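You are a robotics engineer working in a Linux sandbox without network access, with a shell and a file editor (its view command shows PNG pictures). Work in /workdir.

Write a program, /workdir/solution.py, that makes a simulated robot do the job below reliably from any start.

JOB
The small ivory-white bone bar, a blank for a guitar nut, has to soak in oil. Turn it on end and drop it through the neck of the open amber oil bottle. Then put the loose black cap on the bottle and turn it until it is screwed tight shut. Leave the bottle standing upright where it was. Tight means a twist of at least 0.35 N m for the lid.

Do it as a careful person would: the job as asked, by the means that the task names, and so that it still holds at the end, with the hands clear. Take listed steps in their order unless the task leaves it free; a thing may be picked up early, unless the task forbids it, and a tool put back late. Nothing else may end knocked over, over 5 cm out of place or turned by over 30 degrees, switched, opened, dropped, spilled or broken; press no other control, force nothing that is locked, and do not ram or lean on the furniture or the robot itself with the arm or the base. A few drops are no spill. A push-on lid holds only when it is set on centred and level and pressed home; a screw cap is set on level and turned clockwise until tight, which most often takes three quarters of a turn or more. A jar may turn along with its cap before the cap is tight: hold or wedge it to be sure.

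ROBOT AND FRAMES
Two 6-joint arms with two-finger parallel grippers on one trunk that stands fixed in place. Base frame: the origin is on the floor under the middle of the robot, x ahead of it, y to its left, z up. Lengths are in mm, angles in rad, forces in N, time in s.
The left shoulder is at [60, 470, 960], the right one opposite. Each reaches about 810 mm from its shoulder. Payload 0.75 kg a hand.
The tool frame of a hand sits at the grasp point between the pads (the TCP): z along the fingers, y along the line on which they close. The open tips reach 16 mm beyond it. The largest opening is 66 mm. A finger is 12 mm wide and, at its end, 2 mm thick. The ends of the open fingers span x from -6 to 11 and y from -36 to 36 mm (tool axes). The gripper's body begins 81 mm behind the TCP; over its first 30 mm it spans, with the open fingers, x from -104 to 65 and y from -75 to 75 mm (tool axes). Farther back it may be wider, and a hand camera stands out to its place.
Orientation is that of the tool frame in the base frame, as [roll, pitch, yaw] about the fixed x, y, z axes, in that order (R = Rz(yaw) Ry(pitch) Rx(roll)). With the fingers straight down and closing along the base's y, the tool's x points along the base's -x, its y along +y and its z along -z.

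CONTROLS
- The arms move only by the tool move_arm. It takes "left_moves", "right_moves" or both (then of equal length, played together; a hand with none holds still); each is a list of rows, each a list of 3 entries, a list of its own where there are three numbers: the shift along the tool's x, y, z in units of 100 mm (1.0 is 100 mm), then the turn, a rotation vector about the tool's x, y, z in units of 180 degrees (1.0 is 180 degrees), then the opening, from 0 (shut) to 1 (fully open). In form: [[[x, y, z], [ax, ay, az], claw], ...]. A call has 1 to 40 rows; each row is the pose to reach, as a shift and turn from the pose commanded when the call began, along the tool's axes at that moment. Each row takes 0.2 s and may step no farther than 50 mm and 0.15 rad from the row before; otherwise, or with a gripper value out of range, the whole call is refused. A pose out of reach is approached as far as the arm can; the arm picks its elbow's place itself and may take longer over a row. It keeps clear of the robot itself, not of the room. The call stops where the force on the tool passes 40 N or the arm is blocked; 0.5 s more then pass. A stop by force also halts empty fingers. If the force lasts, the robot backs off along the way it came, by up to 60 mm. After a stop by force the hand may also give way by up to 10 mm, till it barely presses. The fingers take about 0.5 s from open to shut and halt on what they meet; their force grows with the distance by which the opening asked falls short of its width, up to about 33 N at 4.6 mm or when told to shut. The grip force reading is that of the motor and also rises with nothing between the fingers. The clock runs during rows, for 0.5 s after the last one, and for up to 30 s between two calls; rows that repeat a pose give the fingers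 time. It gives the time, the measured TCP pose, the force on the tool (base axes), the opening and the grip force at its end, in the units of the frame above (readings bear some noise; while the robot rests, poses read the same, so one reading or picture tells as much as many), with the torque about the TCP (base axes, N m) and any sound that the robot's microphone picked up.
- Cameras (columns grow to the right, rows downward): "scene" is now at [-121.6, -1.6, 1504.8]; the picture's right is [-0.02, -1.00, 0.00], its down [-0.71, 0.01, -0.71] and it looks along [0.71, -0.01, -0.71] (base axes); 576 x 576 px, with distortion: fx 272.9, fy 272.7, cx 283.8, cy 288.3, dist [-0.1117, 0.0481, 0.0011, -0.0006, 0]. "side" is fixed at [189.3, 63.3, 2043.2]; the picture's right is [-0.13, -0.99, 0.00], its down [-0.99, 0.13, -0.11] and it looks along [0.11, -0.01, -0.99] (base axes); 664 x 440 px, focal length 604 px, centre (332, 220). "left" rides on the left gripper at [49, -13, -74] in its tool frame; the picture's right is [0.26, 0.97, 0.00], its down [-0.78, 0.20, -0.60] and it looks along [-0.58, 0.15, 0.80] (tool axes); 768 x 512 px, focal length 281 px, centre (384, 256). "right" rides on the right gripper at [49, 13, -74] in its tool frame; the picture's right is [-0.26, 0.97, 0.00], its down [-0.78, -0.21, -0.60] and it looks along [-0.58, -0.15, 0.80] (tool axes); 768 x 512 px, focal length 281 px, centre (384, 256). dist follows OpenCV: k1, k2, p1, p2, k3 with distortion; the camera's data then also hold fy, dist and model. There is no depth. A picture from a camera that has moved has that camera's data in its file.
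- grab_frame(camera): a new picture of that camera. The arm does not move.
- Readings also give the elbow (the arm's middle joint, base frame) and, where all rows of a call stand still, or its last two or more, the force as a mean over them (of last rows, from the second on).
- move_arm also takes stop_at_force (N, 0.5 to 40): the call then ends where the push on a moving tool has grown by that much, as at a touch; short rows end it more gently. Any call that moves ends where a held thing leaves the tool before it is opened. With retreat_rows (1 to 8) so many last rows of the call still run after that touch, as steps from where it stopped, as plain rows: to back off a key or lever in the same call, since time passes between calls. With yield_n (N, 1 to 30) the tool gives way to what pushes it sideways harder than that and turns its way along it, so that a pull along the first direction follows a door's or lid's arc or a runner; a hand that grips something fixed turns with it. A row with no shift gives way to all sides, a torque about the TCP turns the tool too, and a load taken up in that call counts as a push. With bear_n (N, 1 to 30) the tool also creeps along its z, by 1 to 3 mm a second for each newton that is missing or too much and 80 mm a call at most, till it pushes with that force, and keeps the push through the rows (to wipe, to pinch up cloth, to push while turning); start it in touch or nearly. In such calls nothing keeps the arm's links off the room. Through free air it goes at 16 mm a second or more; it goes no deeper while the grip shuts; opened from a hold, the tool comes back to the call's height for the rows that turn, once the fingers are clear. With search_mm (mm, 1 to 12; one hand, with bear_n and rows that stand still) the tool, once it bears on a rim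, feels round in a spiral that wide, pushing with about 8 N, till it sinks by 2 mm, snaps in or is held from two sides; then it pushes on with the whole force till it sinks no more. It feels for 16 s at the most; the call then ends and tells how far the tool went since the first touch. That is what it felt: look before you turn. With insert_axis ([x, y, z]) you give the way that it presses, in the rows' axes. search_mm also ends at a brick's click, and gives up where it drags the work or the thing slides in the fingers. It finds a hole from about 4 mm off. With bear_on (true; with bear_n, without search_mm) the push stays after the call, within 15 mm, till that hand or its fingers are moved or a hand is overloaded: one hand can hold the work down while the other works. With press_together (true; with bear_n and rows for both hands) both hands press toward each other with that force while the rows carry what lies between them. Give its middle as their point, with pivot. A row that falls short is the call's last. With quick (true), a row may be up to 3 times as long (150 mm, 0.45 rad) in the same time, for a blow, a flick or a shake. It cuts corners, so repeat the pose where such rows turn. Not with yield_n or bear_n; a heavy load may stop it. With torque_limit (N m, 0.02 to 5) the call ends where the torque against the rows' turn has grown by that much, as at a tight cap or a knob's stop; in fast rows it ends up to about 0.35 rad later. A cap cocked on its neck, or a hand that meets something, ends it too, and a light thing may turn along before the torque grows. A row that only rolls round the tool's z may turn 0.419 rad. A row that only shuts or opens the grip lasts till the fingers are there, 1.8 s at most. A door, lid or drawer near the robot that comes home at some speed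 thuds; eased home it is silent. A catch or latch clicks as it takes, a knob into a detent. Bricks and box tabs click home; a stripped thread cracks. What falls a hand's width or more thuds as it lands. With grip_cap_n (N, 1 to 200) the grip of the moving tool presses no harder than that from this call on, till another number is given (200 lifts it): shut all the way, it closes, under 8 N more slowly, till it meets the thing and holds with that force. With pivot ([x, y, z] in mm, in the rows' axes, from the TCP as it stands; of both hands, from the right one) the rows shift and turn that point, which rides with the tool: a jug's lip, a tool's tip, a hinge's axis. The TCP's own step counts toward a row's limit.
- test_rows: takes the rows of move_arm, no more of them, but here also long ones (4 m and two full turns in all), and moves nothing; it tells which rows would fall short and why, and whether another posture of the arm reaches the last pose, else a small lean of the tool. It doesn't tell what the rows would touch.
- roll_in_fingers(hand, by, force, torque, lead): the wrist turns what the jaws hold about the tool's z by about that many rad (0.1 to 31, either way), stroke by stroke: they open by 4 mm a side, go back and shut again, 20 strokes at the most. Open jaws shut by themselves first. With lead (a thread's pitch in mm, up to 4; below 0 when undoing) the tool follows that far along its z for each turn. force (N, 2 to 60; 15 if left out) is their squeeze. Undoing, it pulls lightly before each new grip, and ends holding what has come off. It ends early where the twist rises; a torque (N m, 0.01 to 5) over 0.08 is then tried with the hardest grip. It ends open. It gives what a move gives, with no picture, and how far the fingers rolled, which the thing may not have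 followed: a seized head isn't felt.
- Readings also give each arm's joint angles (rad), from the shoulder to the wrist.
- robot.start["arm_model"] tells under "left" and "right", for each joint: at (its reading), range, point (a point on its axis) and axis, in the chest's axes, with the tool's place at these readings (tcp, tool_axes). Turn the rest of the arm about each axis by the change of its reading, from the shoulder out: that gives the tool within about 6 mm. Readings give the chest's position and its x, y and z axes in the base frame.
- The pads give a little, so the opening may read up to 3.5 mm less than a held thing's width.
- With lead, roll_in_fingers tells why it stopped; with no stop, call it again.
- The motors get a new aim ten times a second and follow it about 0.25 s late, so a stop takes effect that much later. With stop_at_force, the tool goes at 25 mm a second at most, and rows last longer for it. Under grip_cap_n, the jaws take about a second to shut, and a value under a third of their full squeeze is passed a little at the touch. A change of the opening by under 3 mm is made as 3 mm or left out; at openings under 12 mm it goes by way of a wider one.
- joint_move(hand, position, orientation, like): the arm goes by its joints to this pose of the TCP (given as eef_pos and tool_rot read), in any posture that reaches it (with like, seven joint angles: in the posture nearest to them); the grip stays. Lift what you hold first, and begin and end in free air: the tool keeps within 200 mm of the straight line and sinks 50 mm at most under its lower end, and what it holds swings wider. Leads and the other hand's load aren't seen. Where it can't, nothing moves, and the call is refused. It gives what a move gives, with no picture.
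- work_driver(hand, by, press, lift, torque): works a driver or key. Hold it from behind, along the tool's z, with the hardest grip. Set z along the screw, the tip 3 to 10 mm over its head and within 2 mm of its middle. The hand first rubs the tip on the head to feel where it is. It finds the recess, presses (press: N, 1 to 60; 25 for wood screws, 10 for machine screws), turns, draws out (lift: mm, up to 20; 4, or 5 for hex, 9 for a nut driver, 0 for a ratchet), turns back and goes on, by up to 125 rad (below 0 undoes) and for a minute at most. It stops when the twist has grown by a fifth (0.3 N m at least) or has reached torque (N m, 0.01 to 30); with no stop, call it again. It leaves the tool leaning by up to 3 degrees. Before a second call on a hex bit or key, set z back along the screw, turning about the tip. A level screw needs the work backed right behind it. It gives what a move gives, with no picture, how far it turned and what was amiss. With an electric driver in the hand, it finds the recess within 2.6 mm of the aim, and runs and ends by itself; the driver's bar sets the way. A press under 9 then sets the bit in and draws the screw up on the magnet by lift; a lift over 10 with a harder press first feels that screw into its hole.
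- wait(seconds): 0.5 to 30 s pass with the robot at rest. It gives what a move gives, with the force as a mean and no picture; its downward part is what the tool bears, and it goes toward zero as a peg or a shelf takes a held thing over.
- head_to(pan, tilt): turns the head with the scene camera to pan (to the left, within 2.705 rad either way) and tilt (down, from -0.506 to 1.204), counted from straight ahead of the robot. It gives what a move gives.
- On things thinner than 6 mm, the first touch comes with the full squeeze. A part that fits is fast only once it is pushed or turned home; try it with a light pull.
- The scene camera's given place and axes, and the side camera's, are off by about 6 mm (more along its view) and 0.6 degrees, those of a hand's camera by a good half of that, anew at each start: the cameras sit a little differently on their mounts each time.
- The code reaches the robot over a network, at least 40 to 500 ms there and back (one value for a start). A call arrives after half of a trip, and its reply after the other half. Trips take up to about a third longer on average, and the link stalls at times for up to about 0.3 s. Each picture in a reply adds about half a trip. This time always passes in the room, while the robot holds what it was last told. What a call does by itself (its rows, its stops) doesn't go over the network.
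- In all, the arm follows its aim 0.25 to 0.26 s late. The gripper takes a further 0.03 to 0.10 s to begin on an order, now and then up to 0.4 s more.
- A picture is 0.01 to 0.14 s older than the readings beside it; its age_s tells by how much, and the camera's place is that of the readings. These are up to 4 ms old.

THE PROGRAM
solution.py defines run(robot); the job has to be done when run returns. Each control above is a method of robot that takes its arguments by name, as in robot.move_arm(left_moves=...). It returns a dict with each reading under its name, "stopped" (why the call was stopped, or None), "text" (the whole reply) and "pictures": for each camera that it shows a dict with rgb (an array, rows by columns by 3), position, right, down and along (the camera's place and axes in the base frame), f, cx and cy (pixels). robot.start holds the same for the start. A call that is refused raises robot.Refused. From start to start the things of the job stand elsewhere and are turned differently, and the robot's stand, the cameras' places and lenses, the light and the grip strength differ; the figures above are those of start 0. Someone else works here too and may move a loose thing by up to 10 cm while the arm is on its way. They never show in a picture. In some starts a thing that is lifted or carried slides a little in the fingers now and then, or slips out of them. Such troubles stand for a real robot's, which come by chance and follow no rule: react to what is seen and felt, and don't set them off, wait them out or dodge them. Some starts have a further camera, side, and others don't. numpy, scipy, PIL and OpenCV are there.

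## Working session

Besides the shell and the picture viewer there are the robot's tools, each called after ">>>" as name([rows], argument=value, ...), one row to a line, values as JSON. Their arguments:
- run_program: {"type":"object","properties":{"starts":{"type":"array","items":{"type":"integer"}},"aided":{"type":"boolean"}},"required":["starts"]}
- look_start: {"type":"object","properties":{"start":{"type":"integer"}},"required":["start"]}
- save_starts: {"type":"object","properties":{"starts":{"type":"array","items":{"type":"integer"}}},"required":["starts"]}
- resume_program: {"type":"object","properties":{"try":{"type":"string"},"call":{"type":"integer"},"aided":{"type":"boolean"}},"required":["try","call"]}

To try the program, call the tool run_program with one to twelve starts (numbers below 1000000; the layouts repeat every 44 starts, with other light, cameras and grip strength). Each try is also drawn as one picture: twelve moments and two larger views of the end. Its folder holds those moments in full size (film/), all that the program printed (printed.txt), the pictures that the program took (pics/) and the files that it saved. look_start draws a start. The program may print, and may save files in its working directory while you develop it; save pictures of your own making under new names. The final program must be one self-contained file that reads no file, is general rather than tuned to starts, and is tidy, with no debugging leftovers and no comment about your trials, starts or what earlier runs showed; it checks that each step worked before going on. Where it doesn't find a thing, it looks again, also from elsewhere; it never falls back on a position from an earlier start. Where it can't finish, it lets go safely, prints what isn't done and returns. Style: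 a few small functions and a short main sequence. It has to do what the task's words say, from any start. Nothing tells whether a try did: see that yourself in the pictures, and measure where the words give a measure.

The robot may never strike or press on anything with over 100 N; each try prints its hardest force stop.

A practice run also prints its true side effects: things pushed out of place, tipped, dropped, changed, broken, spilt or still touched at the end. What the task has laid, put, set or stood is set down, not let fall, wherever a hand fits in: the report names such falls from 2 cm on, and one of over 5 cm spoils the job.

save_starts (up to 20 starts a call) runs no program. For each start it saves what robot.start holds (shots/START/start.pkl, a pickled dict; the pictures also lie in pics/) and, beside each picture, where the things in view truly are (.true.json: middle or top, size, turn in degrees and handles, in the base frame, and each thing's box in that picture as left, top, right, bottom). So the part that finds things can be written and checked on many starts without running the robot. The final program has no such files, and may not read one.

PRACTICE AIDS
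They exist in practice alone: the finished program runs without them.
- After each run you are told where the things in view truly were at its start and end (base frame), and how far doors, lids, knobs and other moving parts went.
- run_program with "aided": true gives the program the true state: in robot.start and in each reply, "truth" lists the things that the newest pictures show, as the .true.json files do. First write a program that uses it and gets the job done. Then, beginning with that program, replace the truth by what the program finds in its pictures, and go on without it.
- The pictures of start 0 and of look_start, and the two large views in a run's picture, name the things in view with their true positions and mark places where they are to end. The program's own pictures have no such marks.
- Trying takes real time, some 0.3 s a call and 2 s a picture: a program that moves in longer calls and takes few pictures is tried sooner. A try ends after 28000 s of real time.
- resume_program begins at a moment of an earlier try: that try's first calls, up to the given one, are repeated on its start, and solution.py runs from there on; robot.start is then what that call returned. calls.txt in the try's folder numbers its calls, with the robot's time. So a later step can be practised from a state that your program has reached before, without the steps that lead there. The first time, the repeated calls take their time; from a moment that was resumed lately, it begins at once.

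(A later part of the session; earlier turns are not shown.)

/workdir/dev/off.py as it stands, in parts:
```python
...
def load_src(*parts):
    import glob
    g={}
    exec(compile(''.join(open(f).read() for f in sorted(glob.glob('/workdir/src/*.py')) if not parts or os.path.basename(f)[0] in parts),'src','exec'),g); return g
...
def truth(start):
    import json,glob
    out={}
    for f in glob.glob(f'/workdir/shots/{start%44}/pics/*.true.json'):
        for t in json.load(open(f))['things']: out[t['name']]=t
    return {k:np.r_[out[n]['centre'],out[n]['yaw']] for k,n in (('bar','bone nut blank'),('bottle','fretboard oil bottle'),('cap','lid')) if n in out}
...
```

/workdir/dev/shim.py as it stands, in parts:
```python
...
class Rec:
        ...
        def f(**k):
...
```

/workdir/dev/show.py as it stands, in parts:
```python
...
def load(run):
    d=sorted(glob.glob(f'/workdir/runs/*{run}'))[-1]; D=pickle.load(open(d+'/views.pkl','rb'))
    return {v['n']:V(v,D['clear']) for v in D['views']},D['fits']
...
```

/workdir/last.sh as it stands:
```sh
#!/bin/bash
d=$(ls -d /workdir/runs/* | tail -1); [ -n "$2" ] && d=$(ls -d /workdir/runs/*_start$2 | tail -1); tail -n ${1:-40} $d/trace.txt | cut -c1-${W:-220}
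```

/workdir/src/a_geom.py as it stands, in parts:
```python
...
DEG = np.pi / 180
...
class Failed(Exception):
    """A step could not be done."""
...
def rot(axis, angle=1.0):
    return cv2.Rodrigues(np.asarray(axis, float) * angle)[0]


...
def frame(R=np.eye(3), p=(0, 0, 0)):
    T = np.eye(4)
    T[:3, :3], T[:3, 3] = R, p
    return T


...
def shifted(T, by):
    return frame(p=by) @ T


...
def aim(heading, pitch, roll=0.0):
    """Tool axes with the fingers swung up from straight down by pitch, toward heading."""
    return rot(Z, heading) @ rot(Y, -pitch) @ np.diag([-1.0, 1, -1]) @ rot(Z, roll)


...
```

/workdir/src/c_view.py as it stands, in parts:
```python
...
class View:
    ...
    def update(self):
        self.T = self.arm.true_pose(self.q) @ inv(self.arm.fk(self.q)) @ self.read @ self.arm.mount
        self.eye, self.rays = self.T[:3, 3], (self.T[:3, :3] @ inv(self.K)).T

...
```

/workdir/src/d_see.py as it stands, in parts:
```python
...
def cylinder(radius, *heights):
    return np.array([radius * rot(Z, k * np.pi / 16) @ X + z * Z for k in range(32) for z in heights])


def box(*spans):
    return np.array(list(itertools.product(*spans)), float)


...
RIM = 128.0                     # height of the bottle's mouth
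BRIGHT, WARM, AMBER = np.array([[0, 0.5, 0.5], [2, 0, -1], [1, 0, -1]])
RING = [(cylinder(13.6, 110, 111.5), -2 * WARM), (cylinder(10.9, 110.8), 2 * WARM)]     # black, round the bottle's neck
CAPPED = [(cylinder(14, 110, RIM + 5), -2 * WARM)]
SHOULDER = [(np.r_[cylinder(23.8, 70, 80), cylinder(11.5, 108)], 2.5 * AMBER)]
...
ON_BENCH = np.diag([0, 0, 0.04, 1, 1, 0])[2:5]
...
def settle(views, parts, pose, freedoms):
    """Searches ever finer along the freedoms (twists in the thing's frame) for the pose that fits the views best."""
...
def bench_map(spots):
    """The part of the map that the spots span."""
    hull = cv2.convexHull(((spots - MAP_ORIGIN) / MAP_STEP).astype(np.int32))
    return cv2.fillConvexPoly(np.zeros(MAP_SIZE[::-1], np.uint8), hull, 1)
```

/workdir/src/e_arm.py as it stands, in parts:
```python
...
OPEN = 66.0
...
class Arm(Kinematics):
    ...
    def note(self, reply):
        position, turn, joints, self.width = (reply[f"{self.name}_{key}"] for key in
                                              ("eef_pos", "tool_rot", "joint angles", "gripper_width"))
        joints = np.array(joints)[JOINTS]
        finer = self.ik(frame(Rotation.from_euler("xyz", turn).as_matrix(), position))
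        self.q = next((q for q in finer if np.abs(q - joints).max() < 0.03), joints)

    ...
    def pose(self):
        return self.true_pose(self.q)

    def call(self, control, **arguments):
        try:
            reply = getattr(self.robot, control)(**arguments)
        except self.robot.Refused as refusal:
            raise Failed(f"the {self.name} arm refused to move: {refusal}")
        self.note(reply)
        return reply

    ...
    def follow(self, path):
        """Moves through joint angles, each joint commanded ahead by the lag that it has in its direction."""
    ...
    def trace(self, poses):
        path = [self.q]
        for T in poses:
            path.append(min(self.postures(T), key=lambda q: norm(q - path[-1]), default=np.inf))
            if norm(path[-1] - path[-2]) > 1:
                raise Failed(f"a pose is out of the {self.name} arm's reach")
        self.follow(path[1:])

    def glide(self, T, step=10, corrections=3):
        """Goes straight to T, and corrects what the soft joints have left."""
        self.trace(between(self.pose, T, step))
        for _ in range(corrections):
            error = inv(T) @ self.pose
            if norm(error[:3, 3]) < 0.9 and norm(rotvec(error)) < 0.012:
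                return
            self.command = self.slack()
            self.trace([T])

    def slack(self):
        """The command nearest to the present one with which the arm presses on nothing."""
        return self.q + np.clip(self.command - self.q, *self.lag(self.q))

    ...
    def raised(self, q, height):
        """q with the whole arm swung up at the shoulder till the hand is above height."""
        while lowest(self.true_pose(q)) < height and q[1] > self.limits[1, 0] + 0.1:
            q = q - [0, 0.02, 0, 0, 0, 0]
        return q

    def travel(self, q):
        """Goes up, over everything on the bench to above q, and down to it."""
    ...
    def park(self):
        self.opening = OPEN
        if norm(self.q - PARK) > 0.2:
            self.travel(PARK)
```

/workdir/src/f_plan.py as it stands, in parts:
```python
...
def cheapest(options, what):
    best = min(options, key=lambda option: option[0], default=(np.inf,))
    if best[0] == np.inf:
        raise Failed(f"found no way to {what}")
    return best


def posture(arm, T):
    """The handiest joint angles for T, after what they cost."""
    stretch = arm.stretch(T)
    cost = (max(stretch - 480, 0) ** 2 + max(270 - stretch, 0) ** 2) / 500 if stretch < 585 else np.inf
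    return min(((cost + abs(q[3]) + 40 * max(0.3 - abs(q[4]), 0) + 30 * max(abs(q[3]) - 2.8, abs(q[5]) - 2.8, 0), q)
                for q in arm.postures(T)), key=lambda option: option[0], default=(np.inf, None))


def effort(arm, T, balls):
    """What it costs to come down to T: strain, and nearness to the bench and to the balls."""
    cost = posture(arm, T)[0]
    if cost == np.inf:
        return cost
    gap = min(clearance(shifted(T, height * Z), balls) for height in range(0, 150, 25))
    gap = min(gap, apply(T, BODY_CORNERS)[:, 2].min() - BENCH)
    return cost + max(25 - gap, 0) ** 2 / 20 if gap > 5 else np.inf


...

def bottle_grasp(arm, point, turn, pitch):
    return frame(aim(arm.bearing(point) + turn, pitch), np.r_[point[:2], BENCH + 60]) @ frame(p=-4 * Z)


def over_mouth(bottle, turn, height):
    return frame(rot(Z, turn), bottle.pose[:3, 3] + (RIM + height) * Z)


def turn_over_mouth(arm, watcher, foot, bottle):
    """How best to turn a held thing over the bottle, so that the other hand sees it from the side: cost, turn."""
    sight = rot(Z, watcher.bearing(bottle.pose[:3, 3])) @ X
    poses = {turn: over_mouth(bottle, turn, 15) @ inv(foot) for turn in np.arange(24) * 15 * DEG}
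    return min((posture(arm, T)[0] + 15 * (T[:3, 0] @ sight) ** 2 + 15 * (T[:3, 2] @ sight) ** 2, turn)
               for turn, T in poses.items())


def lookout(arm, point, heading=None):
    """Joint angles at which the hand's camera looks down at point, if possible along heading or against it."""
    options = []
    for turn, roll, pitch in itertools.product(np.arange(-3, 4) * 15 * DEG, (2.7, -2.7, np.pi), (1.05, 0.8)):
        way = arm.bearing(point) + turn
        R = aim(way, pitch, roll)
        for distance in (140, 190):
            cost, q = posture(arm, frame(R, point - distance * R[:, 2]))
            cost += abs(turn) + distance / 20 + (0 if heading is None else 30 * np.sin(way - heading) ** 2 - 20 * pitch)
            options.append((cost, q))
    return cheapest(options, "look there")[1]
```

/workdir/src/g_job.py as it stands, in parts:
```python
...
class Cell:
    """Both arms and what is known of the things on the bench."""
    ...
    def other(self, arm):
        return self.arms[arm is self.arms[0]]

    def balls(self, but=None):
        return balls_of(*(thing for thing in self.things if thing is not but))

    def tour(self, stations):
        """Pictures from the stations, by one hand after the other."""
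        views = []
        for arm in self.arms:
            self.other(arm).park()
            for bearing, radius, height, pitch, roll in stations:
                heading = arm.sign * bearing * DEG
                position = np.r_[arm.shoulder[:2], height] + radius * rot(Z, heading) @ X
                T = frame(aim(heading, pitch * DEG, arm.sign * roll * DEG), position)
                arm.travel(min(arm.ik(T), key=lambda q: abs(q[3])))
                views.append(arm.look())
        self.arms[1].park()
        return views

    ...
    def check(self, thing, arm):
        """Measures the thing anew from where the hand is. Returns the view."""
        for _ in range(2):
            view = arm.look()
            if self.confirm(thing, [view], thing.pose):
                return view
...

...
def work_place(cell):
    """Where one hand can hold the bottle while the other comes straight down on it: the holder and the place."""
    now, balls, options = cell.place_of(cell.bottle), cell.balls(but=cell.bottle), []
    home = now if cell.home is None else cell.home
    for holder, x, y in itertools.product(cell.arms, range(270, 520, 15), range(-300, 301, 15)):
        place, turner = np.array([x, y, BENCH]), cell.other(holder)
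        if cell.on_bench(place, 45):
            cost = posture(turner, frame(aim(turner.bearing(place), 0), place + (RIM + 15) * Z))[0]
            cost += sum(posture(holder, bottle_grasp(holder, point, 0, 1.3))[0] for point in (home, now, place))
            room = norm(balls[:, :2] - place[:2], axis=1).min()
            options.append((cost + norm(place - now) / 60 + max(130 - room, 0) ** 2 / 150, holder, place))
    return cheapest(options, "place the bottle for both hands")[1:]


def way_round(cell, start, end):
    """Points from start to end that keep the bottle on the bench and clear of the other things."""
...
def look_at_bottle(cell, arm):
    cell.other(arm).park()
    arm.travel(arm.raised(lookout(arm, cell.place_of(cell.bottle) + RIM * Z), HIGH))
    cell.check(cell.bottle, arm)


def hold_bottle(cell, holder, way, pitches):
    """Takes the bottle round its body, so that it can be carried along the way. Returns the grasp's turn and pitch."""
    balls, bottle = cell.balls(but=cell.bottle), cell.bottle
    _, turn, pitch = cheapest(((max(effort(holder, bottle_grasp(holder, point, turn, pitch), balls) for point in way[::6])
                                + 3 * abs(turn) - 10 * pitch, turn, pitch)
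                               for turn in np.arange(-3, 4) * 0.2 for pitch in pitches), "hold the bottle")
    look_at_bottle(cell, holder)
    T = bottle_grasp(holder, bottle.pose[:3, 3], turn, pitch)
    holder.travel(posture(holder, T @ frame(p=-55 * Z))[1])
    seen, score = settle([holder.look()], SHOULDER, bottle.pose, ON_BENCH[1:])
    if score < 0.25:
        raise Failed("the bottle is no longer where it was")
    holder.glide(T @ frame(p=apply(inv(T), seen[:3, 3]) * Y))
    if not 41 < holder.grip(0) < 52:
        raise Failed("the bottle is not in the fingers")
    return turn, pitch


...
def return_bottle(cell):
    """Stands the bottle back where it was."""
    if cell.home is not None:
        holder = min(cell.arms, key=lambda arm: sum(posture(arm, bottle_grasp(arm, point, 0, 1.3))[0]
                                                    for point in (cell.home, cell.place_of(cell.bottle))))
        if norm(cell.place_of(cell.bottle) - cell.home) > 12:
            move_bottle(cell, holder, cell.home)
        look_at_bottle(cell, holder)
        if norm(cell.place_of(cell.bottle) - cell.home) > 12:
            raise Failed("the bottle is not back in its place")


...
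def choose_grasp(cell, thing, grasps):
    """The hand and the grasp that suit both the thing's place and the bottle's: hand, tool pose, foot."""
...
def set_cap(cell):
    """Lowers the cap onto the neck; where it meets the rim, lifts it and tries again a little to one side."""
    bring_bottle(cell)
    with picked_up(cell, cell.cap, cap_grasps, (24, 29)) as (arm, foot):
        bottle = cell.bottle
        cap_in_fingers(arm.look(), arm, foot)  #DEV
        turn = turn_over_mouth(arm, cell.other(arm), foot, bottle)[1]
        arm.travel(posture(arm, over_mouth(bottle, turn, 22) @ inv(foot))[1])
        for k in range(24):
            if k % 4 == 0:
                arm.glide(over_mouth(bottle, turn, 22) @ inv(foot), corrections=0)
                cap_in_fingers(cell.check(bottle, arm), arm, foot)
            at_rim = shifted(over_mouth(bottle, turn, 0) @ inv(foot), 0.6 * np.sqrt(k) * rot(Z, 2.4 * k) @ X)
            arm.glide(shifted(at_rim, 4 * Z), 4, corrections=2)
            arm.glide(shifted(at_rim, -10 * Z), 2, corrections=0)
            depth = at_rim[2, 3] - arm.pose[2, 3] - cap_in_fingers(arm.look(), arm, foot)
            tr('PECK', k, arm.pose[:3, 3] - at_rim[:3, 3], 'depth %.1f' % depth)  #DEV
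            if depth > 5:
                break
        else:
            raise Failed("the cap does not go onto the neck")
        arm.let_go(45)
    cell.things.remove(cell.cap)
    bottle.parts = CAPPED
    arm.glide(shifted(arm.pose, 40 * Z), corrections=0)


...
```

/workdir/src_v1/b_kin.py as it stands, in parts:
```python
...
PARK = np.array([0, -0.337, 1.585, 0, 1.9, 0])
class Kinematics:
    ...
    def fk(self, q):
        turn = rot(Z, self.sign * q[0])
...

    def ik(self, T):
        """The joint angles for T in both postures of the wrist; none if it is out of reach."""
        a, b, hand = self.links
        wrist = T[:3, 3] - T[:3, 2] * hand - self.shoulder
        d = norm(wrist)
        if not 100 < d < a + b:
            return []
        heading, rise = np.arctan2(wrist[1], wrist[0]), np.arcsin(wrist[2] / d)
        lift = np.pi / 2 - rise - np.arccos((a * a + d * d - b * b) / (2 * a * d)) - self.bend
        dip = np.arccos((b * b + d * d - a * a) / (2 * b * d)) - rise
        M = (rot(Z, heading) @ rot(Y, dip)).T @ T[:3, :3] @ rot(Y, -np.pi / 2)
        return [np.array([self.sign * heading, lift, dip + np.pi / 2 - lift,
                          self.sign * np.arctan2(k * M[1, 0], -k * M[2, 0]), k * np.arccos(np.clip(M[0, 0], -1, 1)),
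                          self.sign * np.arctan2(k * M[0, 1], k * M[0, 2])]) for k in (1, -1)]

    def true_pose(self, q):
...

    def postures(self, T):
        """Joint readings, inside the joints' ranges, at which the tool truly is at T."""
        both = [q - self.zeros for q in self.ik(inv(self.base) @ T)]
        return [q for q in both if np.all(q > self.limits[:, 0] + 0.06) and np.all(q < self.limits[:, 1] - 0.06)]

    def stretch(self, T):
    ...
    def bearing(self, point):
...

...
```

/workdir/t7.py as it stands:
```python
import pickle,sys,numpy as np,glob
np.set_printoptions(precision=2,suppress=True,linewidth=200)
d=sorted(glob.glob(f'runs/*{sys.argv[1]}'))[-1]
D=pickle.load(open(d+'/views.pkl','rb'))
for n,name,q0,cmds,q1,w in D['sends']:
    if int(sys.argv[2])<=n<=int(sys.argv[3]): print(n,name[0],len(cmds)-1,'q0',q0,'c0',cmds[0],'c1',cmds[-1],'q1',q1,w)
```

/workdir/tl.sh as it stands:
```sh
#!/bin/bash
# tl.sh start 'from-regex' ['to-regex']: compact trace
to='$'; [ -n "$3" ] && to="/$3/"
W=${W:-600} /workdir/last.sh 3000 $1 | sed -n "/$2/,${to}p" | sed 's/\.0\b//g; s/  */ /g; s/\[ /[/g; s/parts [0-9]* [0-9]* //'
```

View /workdir/pics/m.png

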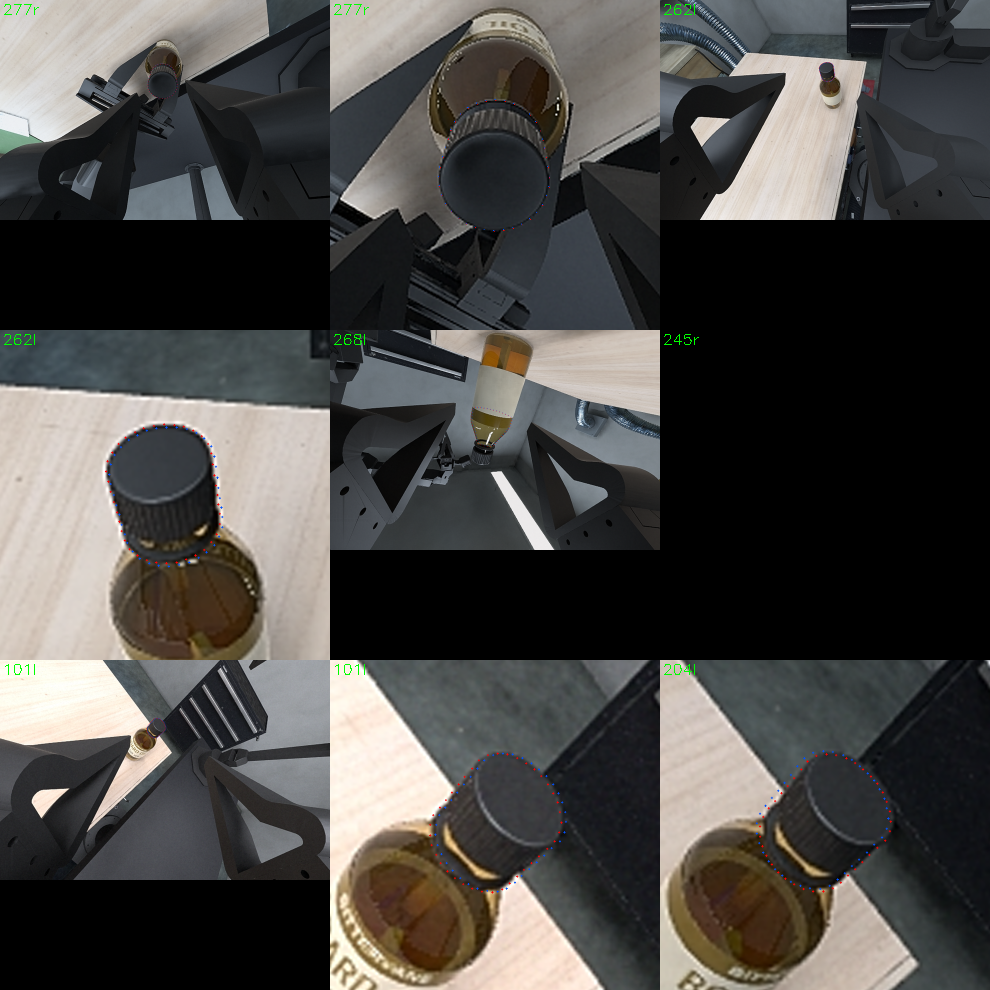

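```bash
cd /workdir; cat > t6.py <<'E'
import sys; sys.path.insert(0,'dev')
from show import *
capw=(cylinder(14,110,133),-2*WARM)
models=dict(A=[capw],B=[capw]+SHOULDER,C=[capw,(cylinder(14,118,133.5),None)],D=[(cylinder(14,110,133),-4*AMBER),capw]+SHOULDER, E=[(cylinder(14,110,133),-3*np.array([2,0,-1.5]))])
for run,ns in (('021_start1',(262,277)),('021_start12',(101,)),('021_start2',(204,)),('021_start20',(173,))):
    views,fits=load(run)
    for n in ns:
        v=views[n]; P0=[f[3] for f in fits if f[0]==[n]][0]; out=[]
        for k,m in models.items():
            P,sc=settle([v],m,P0,ON_BENCH[1:]); neg=[]
            for r in (18,30,50):
                for a in range(6):
                    Q,s2=settle([v],m,shifted(P0,r*rot(Z,a*1.05+r)@X),ON_BENCH[1:])
                    if norm(Q[:3,3]-P[:3,3])>4: neg.append(s2)
            out.append(f'{k} {(P[:2,3]-P0[:2,3]).round(1)} {sc:.2f}/{max(neg):.2f}')
        print(n,*out)
E
python3 t6.py
```

```text
262 A [0. 0.] 0.97/0.54 B [-0.1  1.1] 0.71/0.45 C [ 0.4 -0.3] 0.93/0.58 D [0.1 1. ] 0.63/0.35 E [0.  0.2] 0.98/0.55
277 A [0. 0.] 0.44/0.31 B [ 0.1 -0.2] 0.30/0.18 C [0.1 0. ] 0.55/0.46 D [ 0.2 -0.1] 0.37/0.15 E [0. 0.] 0.58/0.30
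101 A [ 0. -0.] 0.45/0.34 B [-0.5  2.5] 0.44/0.27 C [-0.1  0.7] 0.66/0.51 D [-0.3  2. ] 0.34/0.24 E [0.  0.2] 0.43/0.32
204 A [ 0. -0.] 0.45/0.37 B [0.  0.5] 0.48/0.29 C [ 0. -0.] 0.65/0.51 D [0.  0.2] 0.38/0.25 E [0.  0.4] 0.45/0.37
173 A [ 0. -0.] 0.90/0.58 B [0.  0.6] 0.67/0.47 C [ 0.1 -0.5] 0.92/0.61 D [-0.1  0.4] 0.53/0.33 E [ 0.  -0.1] 0.90/0.56
```

```bash
cd /workdir; W=200 ./tl.sh 20 'pick cap' 'FAILED' | head -20; W=200 ./tl.sh 20 'FAILED' | grep -E 'pick cap|settle|truth' | head -40 | tail -22;  cat runs/021_start20/printed.txt
```

```text
pick cap right pitch 40
#70(5) 134s l travel [302. 471. 1158.] q[0. -0.3 1.6 0. 1.9 0. ] err [0.1 1.6 0.4]
#74(4) 145s r travel [539. -85. 962.] q[0.7 0.5 1.3 0. 0.6 0. ] err [0.2 -1.1 3.3]
 truth #76 blank [305, -157, 926] y-148 t107 bottle [313, -152, 964] y118 t0 lid [540, -80, 908] y90 t0
 settle [76] [542. -81.9 900. ] moved [0.1 -0.4 0. ] 0.0deg score 0.94
#78(2) 149s r glide [538.6 -84.6 929.1] err [1.4 0.3 4.6] 0.6deg wd501 F[3. -0. 8.]
#81(3) 152s r glide [538.6 -84.6 919.1] err [2.5 2.1 14.1] 1.8deg wd499 F[-2. -1. 24.]
#82(1) 173s r grip 0 -> 20.5 27.6N
FAILED the cap is not in the fingers
pick cap right pitch 40
#133(2) 255s r travel [502. -81. 932.] q[0.7 0.4 1.5 0. 0.6 0. ] err [-3.4 -2. -26.9]
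 truth #135 blank [305, -157, 926] y-148 t107 bottle [313, -152, 964] y118 t0 lid [506, -75, 908] y94 t0
 settle [135] [508.3 -76.1 900. ] moved [0.1 0. 0. ] 0.0deg score 0.97
#137(2) 258s r glide [505.1 -78.9 929.1] err [-2.8 -1.6 -6.1] 0.8deg wd480 F[-6. -4. 2.]
#140(3) 261s r glide [505.1 -78.9 919.1] err [-0.6 -1. -1.1] 0.2deg wd478 F[-8. -8. 2.]
#141(1) 264s r grip 0 -> 26.4 32.2N
#142(1) 266s r glide [505.1 -78.9 959.1] err [-3.5 -4.2 -29.3] 2.9deg wd488 F[0. -1. -9.]
 truth #144 blank [305, -157, 926] y-148 t107 bottle [313, -152, 964] y118 t0 lid [503, -78, 920] y93 t3
 settle [144] [505. -79.9 912. ] moved [0. 0. 0.] 0.0deg score 0.64
#147(3) 273s r travel [310. -157. 1052.] q[1.1 -0.2 2. -0.4 0.9 0.8] err [0. -1. -16.5]
 settle [150] [315.7 -153.1 900. ] moved [1. 0.4 0. ] 0.0deg score 0.96
 settle [150] [314.1 -153.3 1033.9] moved [0. 0. 0.] 0.0deg score 0.63
 truth #156 blank [305, -157, 927] y-149 t106 bottle [314, -151, 964] y118 t1 lid [314, -149, 1036] y83 t1
 settle [156] [316.9 -150. 1028.3] moved [0. 0. -0.2] 0.0deg score 0.46
 truth #162 blank [305, -158, 927] y-147 t105 bottle [313, -152, 964] y119 t2 lid [315, -151, 1027] y82 t1
 settle [162] [316.6 -152.4 1011.6] moved [-0. 0. -7.6] 0.0deg score 0.48
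 truth #173 blank [309, -155, 926] y144 t90 bottle [312, -153, 964] y119 t0 lid [312, -153, 1026] y82 t0
 settle [173] [314. -155.4 900. ] moved [-1.7 -2.2 0. ] 0.0deg score 0.90
 truth #179 blank [309, -155, 926] y144 t90 bottle [312, -153, 964] y119 t0 lid [312, -153, 1026] y82 t0
 settle [179] [314.1 -154.2 900. ] moved [0.1 1.1 0. ] 0.0deg score 0.35
 truth #190 blank [310, -156, 926] y7 t90 bottle [313, -154, 964] y119 t0 lid [313, -154, 1027] y82 t0
 settle [190] [315.4 -155.4 900. ] moved [1.4 0. 0. ] 0.0deg score 0.42
 truth #192 blank [310, -156, 926] y6 t90 bottle [313, -154, 964] y119 t0 lid [313, -154, 1027] y82 t0
 settle [192] [315.6 -155.5 900. ] moved [1.6 -0.1 0. ] 0.0deg score 0.43
 truth #208 blank [310, -157, 926] y143 t90 bottle [313, -155, 964] y119 t0 lid [313, -155, 1026] y82 t0
 truth #212 blank [310, -157, 926] y143 t90 bottle [313, -155, 964] y119 t0 lid [313, -155, 1026] y82 t0
 truth #215 blank [310, -157, 926] y143 t90 bottle [313, -155, 964] y119 t0 lid [313, -155, 1026] y82 t0
 truth #218 blank [310, -157, 926] y143 t90 bottle [313, -155, 964] y119 t0 lid [313, -155, 1026] y82 t0
 truth #221 blank [310, -157, 926] y143 t90 bottle [313, -155, 964] y119 t0 lid [313, -155, 1026] y82 t0
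 truth #228 blank [310, -157, 926] y143 t90 bottle [313, -155, 964] y119 t0 lid [313, -155, 1026] y82 t0
 truth #232 blank [310, -157, 926] y143 t90 bottle [313, -155, 964] y119 t0 lid [313, -155, 1026] y82 t0
 truth #236 blank [310, -157, 926] y143 t90 bottle [313, -155, 964] y119 t0 lid [313, -155, 1026] y82 t0
Could not put the cap on: the cap is not in the fingers.
Could not screw the cap tight: the bottle is no longer where it was.
Could not screw the cap tight: the bottle is no longer where it was.
Could not screw the cap tight: the bottle is no longer where it was.
Not done: screw the cap tight, stand the bottle back.
```

```bash
cd /workdir; python3 t7.py 021_start20 66 90; sed -n 66,90p runs/021_start20/calls.txt | tr '\n' ';'; ls runs/021_start20 runs/021_start20/film; W=200 ./tl.sh 20 'BAR AT' 'pick cap'
```

```text
66 l 1 q0 [ 1.18  0.06  1.69  0.02  0.33 -2.77] c0 [ 1.18  0.07  1.69  0.01  0.33 -2.75] c1 [ 1.18 -0.01  1.69  0.01  0.33 -2.75] q1 [ 1.18  0.02  1.69  0.02  0.33 -2.76] 66.0
67 l 20 q0 [ 1.18  0.02  1.69  0.02  0.33 -2.76] c0 [ 1.18 -0.01  1.69  0.01  0.33 -2.75] c1 [ 0.66 -0.17  1.63  0.01  1.02 -1.56] q1 [ 0.66 -0.15  1.65  0.02  1.01 -1.57] 66.0
68 l 20 q0 [ 0.66 -0.15  1.65  0.02  1.01 -1.57] c0 [ 0.66 -0.17  1.63  0.01  1.02 -1.56] c1 [ 0.15 -0.31  1.59  0.    1.7  -0.36] q1 [ 0.14 -0.3   1.6   0.01  1.69 -0.37] 66.0
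69 l 6 q0 [ 0.14 -0.3   1.6   0.01  1.69 -0.37] c0 [ 0.15 -0.31  1.59  0.    1.7  -0.36] c1 [-0.   -0.36  1.57 -0.    1.9   0.  ] q1 [-0.01 -0.34  1.59  0.01  1.89 -0.02] 66.0
70 l 1 q0 [-0.01 -0.34  1.59  0.01  1.89 -0.02] c0 [-0.   -0.36  1.57 -0.    1.9   0.  ] c1 [ 0.   -0.36  1.57 -0.    1.9   0.  ] q1 [-0.02 -0.34  1.59  0.01  1.89 -0.01] 66.0
71 r 1 q0 [ 1.11 -0.33  2.03 -0.6   0.8  -2.24] c0 [ 1.11 -0.35  2.01 -0.59  0.8  -2.24] c1 [ 1.11 -0.38  2.01 -0.59  0.8  -2.24] q1 [ 1.11 -0.36  2.03 -0.59  0.8  -2.25] 24.6
72 r 20 q0 [ 1.11 -0.36  2.03 -0.59  0.8  -2.25] c0 [ 1.11 -0.38  2.01 -0.59  0.8  -2.24] c1 [ 0.87 -0.04  1.66 -0.26  0.69 -1.05] q1 [ 0.88 -0.04  1.67 -0.27  0.7  -1.06] 24.6
73 r 18 q0 [ 0.88 -0.04  1.67 -0.27  0.7  -1.06] c0 [ 0.87 -0.04  1.66 -0.26  0.69 -1.05] c1 [0.67 0.26 1.34 0.04 0.6  0.02] q1 [0.67 0.25 1.35 0.03 0.61 0.02] 24.6
74 r 7 q0 [0.67 0.25 1.35 0.03 0.61 0.02] c0 [0.67 0.26 1.34 0.04 0.6  0.02] c1 [0.67 0.5  1.34 0.04 0.6  0.02] q1 [0.66 0.49 1.35 0.04 0.6  0.  ] 24.6
77 r 4 q0 [0.66 0.49 1.35 0.04 0.6  0.01] c0 [0.67 0.5  1.34 0.04 0.6  0.02] c1 [0.67 0.53 1.4  0.03 0.52 0.02] q1 [0.67 0.53 1.39 0.03 0.52 0.01] 24.6
78 r 1 q0 [0.67 0.53 1.39 0.03 0.52 0.01] c0 [0.67 0.52 1.39 0.03 0.52 0.01] c1 [0.67 0.53 1.4  0.04 0.52 0.02] q1 [0.67 0.53 1.39 0.03 0.53 0.03] 24.6
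79 r 4 q0 [0.67 0.53 1.39 0.03 0.53 0.03] c0 [0.67 0.53 1.4  0.04 0.52 0.02] c1 [0.67 0.54 1.41 0.04 0.49 0.01] q1 [0.67 0.53 1.41 0.04 0.49 0.02] 24.9
80 r 1 q0 [0.67 0.53 1.41 0.04 0.49 0.02] c0 [0.67 0.52 1.4  0.04 0.49 0.02] c1 [0.67 0.54 1.41 0.03 0.5  0.01] q1 [0.67 0.53 1.41 0.03 0.49 0.02] 24.9
81 r 1 q0 [0.67 0.53 1.41 0.03 0.49 0.02] c0 [0.67 0.52 1.4  0.03 0.49 0.02] c1 [0.66 0.54 1.41 0.04 0.5  0.01] q1 [0.67 0.53 1.4  0.03 0.49 0.03] 24.9
82 r 7 q0 [0.67 0.53 1.4  0.03 0.49 0.03] c0 [0.66 0.54 1.41 0.04 0.5  0.01] c1 [0.66 0.54 1.41 0.04 0.5  0.01] q1 [0.67 0.53 1.4  0.02 0.49 0.03] 20.5
83 r 1 q0 [0.67 0.53 1.4  0.02 0.49 0.03] c0 [0.66 0.54 1.41 0.04 0.5  0.01] c1 [0.67 0.52 1.4  0.03 0.49 0.03] q1 [0.67 0.53 1.4  0.03 0.49 0.03] 20.0
84 r 10 q0 [0.67 0.53 1.4  0.03 0.49 0.03] c0 [0.67 0.52 1.4  0.03 0.49 0.03] c1 [0.67 0.52 1.4  0.03 0.49 0.03] q1 [0.65 0.53 1.41 0.03 0.49 0.05] 65.1
85 r 5 q0 [0.65 0.53 1.41 0.03 0.49 0.05] c0 [0.67 0.52 1.4  0.03 0.49 0.03] c1 [0.67 0.34 1.52 0.03 0.53 0.03] q1 [0.66 0.42 1.53 0.02 0.54 0.03] 65.8
86 r 8 q0 [0.66 0.42 1.53 0.02 0.54 0.03] c0 [0.67 0.34 1.52 0.03 0.53 0.03] c1 [0.67 0.1  1.52 0.03 0.53 0.03] q1 [0.67 0.19 1.53 0.03 0.54 0.02] 65.8
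87 r 13 q0 [0.67 0.19 1.53 0.03 0.54 0.02] c0 [0.67 0.1  1.52 0.03 0.53 0.03] c1 [-0.   -0.36  1.58 -0.    1.9  -0.  ] q1 [ 0.05 -0.28  1.56 -0.04  1.92  0.02] 65.8
88 r 2 q0 [ 0.05 -0.28  1.56 -0.04  1.92  0.02] c0 [-0.   -0.36  1.58 -0.    1.9  -0.  ] c1 [-0.   -0.36  1.58  0.    1.9  -0.  ] q1 [ 0.05 -0.29  1.56 -0.05  1.92  0.03] 65.8
89 l 20 q0 [-0.02 -0.34  1.59  0.01  1.89 -0.01] c0 [ 0.   -0.36  1.57 -0.    1.9   0.  ] c1 [0.36 0.06 1.44 0.   0.86 2.33] q1 [0.35 0.06 1.46 0.02 0.87 2.31] 66.0
90 l 4 q0 [0.35 0.06 1.46 0.02 0.87 2.31] c0 [0.36 0.06 1.44 0.   0.86 2.33] c1 [ 0.44  0.14  1.41 -0.    0.66  2.8 ] q1 [0.43 0.14 1.43 0.01 0.66 2.78] 66.0
66 121.8 s move_arm;67 126.4 s move_arm;68 131.0 s move_arm;69 132.8 s move_arm;70 133.5 s move_arm;71 134.3 s move_arm;72 138.9 s move_arm;73 143.1 s move_arm;74 145.1 s move_arm;75 146.1 s wait;76 146.2 s grab_frame;77 147.7 s move_arm;78 148.6 s move_arm;79 149.9 s move_arm;80 150.7 s move_arm;81 151.5 s move_arm;82 172.6 s move_arm;83 173.4 s move_arm;84 176.4 s move_arm;85 177.9 s move_arm;86 180.1 s move_arm;87 183.3 s move_arm;88 184.3 s move_arm;89 188.9 s move_arm;90 190.2 s move_arm;runs/021_start20:
calls.txt
film
film.png
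pics
printed.txt
solution.py
trace.txt
views.pkl

runs/021_start20/film:
00_0s.png
01_28s.png
02_60s.png
03_83s.png
04_110s.png
05_143s.png
06_204s.png
07_255s.png
08_319s.png
09_395s.png
10_516s.png
11_626s.png
BAR AT [0.4 0.8 -12.5]
#64(1) 119s r grip 25 -> 24.6 0.0N
#65(1) 120s r glide [303.9 -160.8 1093.4] err [-0.9 -3.2 -0.8] 0.6deg wd371 F[2. 0. -9.]
work place left [315. -150. 900.]
pick cap right pitch 40
```

```bash
cd /workdir; cp -r src src_v2; python3 - <<'E'
import re
def sub(f,a,b,n=1):
    s=open(f).read(); assert s.count(a)>=1,(f,a); s=s.replace(a,b) if n==0 else s.replace(a,b,n); open(f,'w').write(s)
f='src/b_kin.py'
sub(f,'"""The joint angles for T in both postures of the wrist; none if it is out of reach."""','"""The joint angles for T, with the wrist bent the way it is at the start; infinite if T is out of reach."""')
sub(f,'''            return []
''','''            return np.full(6, np.inf)
''')
sub(f,'''        return [np.array([self.sign * heading, lift, dip + np.pi / 2 - lift,
                          self.sign * np.arctan2(k * M[1, 0], -k * M[2, 0]), k * np.arccos(np.clip(M[0, 0], -1, 1)),
                          self.sign * np.arctan2(k * M[0, 1], k * M[0, 2])]) for k in (1, -1)]
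''','''        return np.array([self.sign * heading, lift, dip + np.pi / 2 - lift, self.sign * np.arctan2(M[1, 0], -M[2, 0]),
                         np.arccos(np.clip(M[0, 0], -1, 1)), self.sign * np.arctan2(M[0, 1], M[0, 2])])
''')
sub(f,'''    def postures(self, T):
        """Joint readings, inside the joints' ranges, at which the tool truly is at T."""
        both = [q - self.zeros for q in self.ik(inv(self.base) @ T)]
        return [q for q in both if np.all(q > self.limits[:, 0] + 0.06) and np.all(q < self.limits[:, 1] - 0.06)]
''','''    def joints_for(self, T):
        """The joint readings at which the tool truly is at T."""
        q = self.ik(inv(self.base) @ T) - self.zeros
        if np.any(q < self.limits[:, 0] + 0.06) or np.any(q > self.limits[:, 1] - 0.06) or q[4] < 0.1:
            raise Failed(f"a pose is out of the {self.name} arm's reach")
        return q
''')
f='src/e_arm.py'
sub(f,'self.q = next((q for q in finer if np.abs(q - joints).max() < 0.03), joints)','self.q = finer if np.abs(finer - joints).max() < 0.03 else joints')
sub(f,'''        path = [self.q]
        for T in poses:
            path.append(min(self.postures(T), key=lambda q: norm(q - path[-1]), default=np.inf))
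            if norm(path[-1] - path[-2]) > 1:
                raise Failed(f"a pose is out of the {self.name} arm's reach")
        self.follow(path[1:])
''','''        path = [self.joints_for(T) for T in poses]
        if np.abs(np.diff([self.q] + path, axis=0)).max() > 0.7:
            raise Failed(f"the {self.name} wrist cannot follow the way")
        self.follow(path)
''')
sub(f,'''                return
            self.command = self.slack()
''','''                return
            if norm(error[:3, 3]) > 9:
                raise Failed(f"something is in the {self.name} hand's way")
            self.command = self.slack()
''')
sub(f,'''        self.opening = OPEN
        if norm(self.q - PARK) > 0.2:
            self.travel(PARK)
''','''        """Takes the open hand out of the way. The last, absolute move makes the command known exactly again."""
        self.opening = OPEN
        if norm(self.q - PARK) > 0.2:
            self.travel(PARK)
            T = self.fk(PARK)
            self.call("joint_move", hand=self.name, position=T[:3, 3].tolist(), like=np.insert(PARK, 2, 0).tolist(),
                      orientation=Rotation.from_matrix(T[:3, :3]).as_euler("xyz").tolist())
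            self.command = PARK
''')
f='src/f_plan.py'
sub(f,'''def posture(arm, T):
    """The handiest joint angles for T, after what they cost."""
    stretch = arm.stretch(T)
    cost = (max(stretch - 480, 0) ** 2 + max(270 - stretch, 0) ** 2) / 500 if stretch < 585 else np.inf
    return min(((cost + abs(q[3]) + 40 * max(0.3 - abs(q[4]), 0) + 30 * max(abs(q[3]) - 2.8, abs(q[5]) - 2.8, 0), q)
                for q in arm.postures(T)), key=lambda option: option[0], default=(np.inf, None))
''','''def strain(arm, T):
    """How badly T suits the arm: far stretched, with a straight wrist, or near the ends of its joints."""
    try:
        q, stretch = np.abs(arm.joints_for(T)), arm.stretch(T)
    except Failed:
        return np.inf
    cost = (max(stretch - 480, 0) ** 2 + max(270 - stretch, 0) ** 2) / 500 if stretch < 585 else np.inf
    return cost + q[3] + 60 * max(0.3 - q[4], 0) + 60 * max(q[3] - 2.7, q[5] - 2.8, 0)
''')
sub(f,'cost = posture(arm, T)[0]','cost = strain(arm, T)')
sub(f,'posture(arm, T)[0] + 15','strain(arm, T) + 15')
sub(f,'''            cost, q = posture(arm, frame(R, point - distance * R[:, 2]))
            cost += abs(turn) + distance / 20 + (0 if heading is None else 30 * np.sin(way - heading) ** 2 - 20 * pitch)
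            options.append((cost, q))
    return cheapest(options, "look there")[1]''','''            T = frame(R, point - distance * R[:, 2])
            cost = 0 if heading is None else 30 * np.sin(way - heading) ** 2 - 20 * pitch
            options.append((cost + strain(arm, T) + abs(turn) + distance / 20, T))
    return arm.joints_for(cheapest(options, "look there")[1])''')
sub(f,'def bottle_grasp(arm, point, turn, pitch):','def bottle_grasp(arm, point, turn=0.3, pitch=1.3):')
f='src/g_job.py'
s=open(f).read()
s=re.sub(r'travel\(posture\((\w+), (.*)\)\[1\]\)',r'travel(\1.joints_for(\2))',s)
s=s.replace('min(arm.ik(T), key=lambda q: abs(q[3]))','arm.ik(T)')
s=s.replace('posture(turner, frame(aim(turner.bearing(place), 0), place + (RIM + 15) * Z))[0]','strain(turner, frame(aim(turner.bearing(place), 0), place + (RIM + 15) * Z))')
s=s.replace('posture(holder, bottle_grasp(holder, point, 0, 1.3))[0]','strain(holder, bottle_grasp(holder, point))')
s=s.replace('posture(arm, bottle_grasp(arm, point, 0, 1.3))[0]','strain(arm, bottle_grasp(arm, point))')
s=s.replace('for turn in np.arange(-3, 4) * 0.2 for pitch','for turn in np.arange(-6, 7) * 0.1 for pitch')
s=s.replace('''    cell.other(arm).park()
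    arm.travel(arm.joints_for(shifted(T, 40 * Z)))
    cell.check(thing, arm)''','''    cell.other(arm).park()
    arm.opening = OPEN
    arm.travel(arm.joints_for(shifted(T, 40 * Z)))
    cell.check(thing, arm)''')
s=s.replace('''    cell.other(arm).park()
    arm.travel(arm.raised(lookout''','''    cell.other(arm).park()
    arm.opening = OPEN
    arm.travel(arm.raised(lookout''')
s=s.replace('    bottle.parts = CAPPED\n','    bottle.parts, bottle.least = CAPPED, 0.3\n')
open(f,'w').write(s)
sub('src/d_see.py','CAPPED = [(cylinder(14, 110, RIM + 5), -2 * WARM)]','CAPPED = [(cylinder(14, 110, RIM + 5), -1.5 * (WARM + 2 * AMBER))]')
E
grep -n "posture" src/*.py; cat > t5.py <<'E'
import sys; sys.path.insert(0,'dev')
from off import *
g=load_src(); globals().update({k:v for k,v in g.items() if k[0]!='_'})
class R: pass
for s in range(44):
    r=R(); r.start=pickle.load(open(f'shots/{s}/start.pkl','rb')); c=Cell(r); T=truth(s)
    cap=T['cap'][:2] if 'cap' in T else (540,-80) if s==28 else (460,-70)
    c.bottle.pose=frame(p=np.r_[T['bottle'][:2],900]); c.cap.pose=frame(p=np.r_[cap,900]); c.bar.pose=frame(rot(Z,T['bar'][3]*DEG),np.r_[T['bar'][:2],900])
    ys=(cap[1]-210,cap[1]+350) if cap[0]<500 else (-430,cap[1]+210)
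    c.bench=bench_map(box((252,748),ys)); t=time.time()
    try:
        h,p=work_place(c); out=f'{s} {h.name[0]} {p[:2]}'
        way=way_round(c,c.bottle.pose[:3,3],p); balls=c.balls(but=c.bottle)
        k,turn,pitch=cheapest(((max(effort(h,bottle_grasp(h,pt,turn,pitch),balls) for pt in way[::6])+3*abs(turn)-10*pitch,turn,pitch) for turn in np.arange(-6,7)*.1 for pitch in (1.1,1.2,1.3)),'hold')
        qs=np.array([h.joints_for(bottle_grasp(h,pt,turn,pitch)) for pt in way])
        out+=f' {k:.0f} t{turn*10:.0f} p{pitch*10:.0f} j5<{abs(qs[:,3]).max()*10:.0f} j6>{qs[:,4].min()*100:.0f} wd{h.stretch(bottle_grasp(h,way[0],turn,pitch)):.0f}'
        c.bottle.pose=frame(p=p)
        for th,gr in ((c.bar,bar_grasps),(c.cap,cap_grasps)):
            arm,G,foot=choose_grasp(c,th,gr); c1,tn=turn_over_mouth(arm,c.other(arm),foot,c.bottle); q=arm.joints_for(over_mouth(c.bottle,tn,0)@inv(foot))
            sk=np.degrees(np.arcsin(abs(G[:3,1]@th.pose[:3,0]))) if th is c.bar else 0
            out+=f' {th.name} {arm.name[0]} {c1:.0f} p{np.degrees(np.arccos(-G[2,2])):.0f} s{sk:.0f} wd{arm.stretch(G):.0f} j{q[3]*10:.0f},{q[4]*10:.0f}'; th.pose=None
        print(out.replace('.',''))
    except Failed as e: print(s,e)
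print(time.time()-t)
E
grep -n "def tr\|tr=" dev/off.py; python3 t5.py
```

```text
25:def truth(start):
0 r [300 150] -9 t-3 p12 j5<20 j6>39 wd427 bar l 1 p34 s17 wd492 j-10,10 cap l 1 p48 s0 wd526 j-9,10
1 l [ 300 -150] -8 t-2 p12 j5<23 j6>28 wd443 bar l 5 p18 s0 wd470 j-14,6 cap r 0 p24 s0 wd503 j-3,12
2 l [ 300 -150] -9 t-3 p12 j5<20 j6>39 wd460 bar l 3 p10 s0 wd417 j-17,6 cap r 0 p24 s0 wd503 j-3,12
3 r [300 135] -9 t-2 p13 j5<24 j6>37 wd484 bar l 1 p34 s0 wd387 j-10,10 cap l 1 p48 s0 wd526 j-8,7
4 l [ 300 -150] -9 t-3 p12 j5<22 j6>39 wd382 bar l 11 p34 s0 wd577 j-3,6 cap r 0 p24 s0 wd503 j-3,12
5 r [300 150] -9 t-3 p12 j5<18 j6>39 wd485 bar l 1 p42 s0 wd505 j-8,10 cap l 1 p48 s0 wd526 j-9,10
6 r [300 150] -9 t-3 p12 j5<21 j6>39 wd398 bar l 1 p42 s0 wd503 j-8,10 cap l 1 p48 s0 wd526 j-9,10
7 l [ 300 -150] -9 t-3 p12 j5<21 j6>39 wd410 bar l 11 p34 s0 wd523 j-3,6 cap r 0 p24 s0 wd503 j-3,12
8 l [ 300 -165] -8 t-3 p12 j5<22 j6>38 wd316 bar r 1 p34 s17 wd517 j-10,10 cap r 1 p32 s0 wd475 j-5,11
9 l [ 300 -150] -9 t-3 p12 j5<21 j6>39 wd397 bar l 3 p10 s0 wd456 j-17,6 cap r 0 p24 s0 wd503 j-3,12
10 r [300 150] -8 t3 p11 j5<16 j6>37 wd466 bar l 1 p42 s0 wd487 j-8,10 cap l 1 p48 s0 wd526 j-9,10
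11 l [ 300 -150] -9 t-3 p12 j5<21 j6>39 wd408 bar r 1 p42 s0 wd507 j-8,10 cap r 0 p24 s0 wd503 j-3,12
12 l [ 300 -150] -9 t3 p12 j5<22 j6>39 wd426 bar l 6 p26 s0 wd523 j-6,3 cap r 0 p24 s0 wd503 j-3,12
13 l [ 300 -150] -9 t3 p12 j5<21 j6>39 wd484 bar l 6 p26 s0 wd504 j-6,3 cap r 1 p40 s0 wd483 j-7,10
14 l [ 300 -150] -9 t-3 p12 j5<20 j6>39 wd446 bar l 3 p10 s0 wd499 j-17,6 cap r 0 p24 s0 wd503 j-3,12
15 l [ 300 -150] -8 t-2 p12 j5<24 j6>28 wd468 bar l 3 p10 s0 wd449 j-17,6 cap r 1 p40 s0 wd483 j-7,10
16 r [300 150] -9 t-3 p12 j5<19 j6>39 wd462 bar l 1 p34 s0 wd479 j-10,10 cap l 1 p48 s0 wd526 j-9,10
17 l [ 300 -150] -9 t3 p12 j5<20 j6>39 wd488 bar r 1 p34 s17 wd523 j-10,10 cap r 0 p24 s0 wd503 j-3,12
18 r [435 135] -2 t2 p11 j5<19 j6>25 wd434 bar l 1 p34 s0 wd434 j-7,4 cap r 21 p56 s0 wd390 j1,6
19 l [ 300 -150] -9 t-3 p12 j5<20 j6>39 wd461 bar l 3 p10 s0 wd473 j-17,6 cap r 0 p24 s0 wd503 j-3,12
20 l [ 300 -150] -9 t-2 p13 j5<23 j6>35 wd495 bar r 1 p42 s34 wd530 j-8,10 cap r 1 p40 s0 wd499 j-7,10
21 l [ 300 -150] -8 t-2 p12 j5<23 j6>28 wd473 bar l 5 p18 s0 wd478 j-14,6 cap r 0 p24 s0 wd503 j-3,12
22 l [ 300 -150] -9 t3 p12 j5<21 j6>39 wd398 bar l 3 p10 s0 wd496 j-17,6 cap r 0 p24 s0 wd503 j-3,12
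23 l [ 300 -150] -9 t-3 p12 j5<20 j6>39 wd480 bar l 10 p34 s34 wd574 j-3,6 cap r 0 p24 s0 wd503 j-3,12
24 l [300 -75] -8 t-3 p11 j5<17 j6>37 wd487 bar l 2 p34 s0 wd435 j-8,6 cap l 8 p40 s0 wd441 j-4,9
25 found no way to hold
26 l [ 300 -165] -8 t-3 p12 j5<20 j6>38 wd483 bar r 1 p34 s0 wd467 j-10,10 cap r 1 p32 s0 wd475 j-5,11
27 l [ 300 -150] -9 t3 p12 j5<20 j6>39 wd429 bar l 11 p34 s0 wd539 j-3,6 cap r 0 p24 s0 wd503 j-3,12
28 l [ 300 -150] -4 t2 p13 j5<23 j6>30 wd528 bar r 1 p34 s17 wd312 j-10,10 cap r 1 p40 s0 wd498 j-7,10
29 l [ 300 -150] 7 t1 p11 j5<15 j6>12 wd483 bar l 11 p34 s17 wd524 j-3,6 cap r 0 p24 s0 wd503 j-3,12
30 l [ 300 -150] -9 t3 p12 j5<22 j6>39 wd294 bar l 3 p10 s0 wd444 j-17,6 cap r 0 p24 s0 wd503 j-3,12
31 l [ 300 -150] -9 t-3 p12 j5<21 j6>39 wd401 bar l 5 p18 s0 wd481 j-14,6 cap r 0 p24 s0 wd503 j-3,12
32 l [ 300 -150] -9 t3 p12 j5<21 j6>39 wd398 bar l 5 p18 s0 wd479 j-14,6 cap r 0 p24 s0 wd503 j-3,12
33 l [ 300 -150] -9 t-3 p12 j5<18 j6>39 wd493 bar l 3 p10 s0 wd460 j-17,6 cap r 0 p24 s0 wd503 j-3,12
34 l [ 300 -150] -9 t-3 p12 j5<21 j6>39 wd396 bar l 3 p10 s0 wd444 j-17,6 cap r 0 p24 s0 wd503 j-3,12
35 l [ 300 -150] -7 t2 p13 j5<23 j6>32 wd511 bar r 1 p34 s0 wd479 j-10,10 cap r 0 p8 s0 wd498 j-1,14
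36 r [300 150] -9 t-3 p12 j5<19 j6>39 wd475 bar l 1 p34 s0 wd498 j-10,10 cap l 1 p48 s0 wd526 j-9,10
37 l [ 300 -150] -9 t-3 p12 j5<21 j6>39 wd470 bar l 3 p10 s0 wd437 j-17,6 cap r 1 p40 s0 wd483 j-7,10
38 l [ 300 -150] -9 t3 p12 j5<22 j6>39 wd332 bar l 3 p10 s0 wd418 j-17,6 cap r 0 p24 s0 wd503 j-3,12
39 r [300 150] -9 t-3 p12 j5<19 j6>39 wd475 bar l 1 p42 s34 wd540 j-8,10 cap l 1 p48 s0 wd526 j-9,10
40 l [ 300 -105] -9 t2 p12 j5<23 j6>33 wd421 bar r 1 p34 s0 wd389 j-10,7 cap r 1 p40 s0 wd499 j-5,8
41 l [ 300 -150] -9 t-3 p12 j5<21 j6>39 wd429 bar l 11 p34 s0 wd526 j-3,6 cap r 0 p24 s0 wd503 j-3,12
42 l [ 300 -150] -9 t-3 p12 j5<21 j6>39 wd413 bar l 11 p34 s0 wd532 j-3,6 cap r 0 p24 s0 wd503 j-3,12
43 l [ 300 -150] -9 t3 p12 j5<22 j6>39 wd349 bar r 1 p42 s0 wd488 j-8,10 cap r 0 p24 s0 wd503 j-3,12
1.9670441150665283
```

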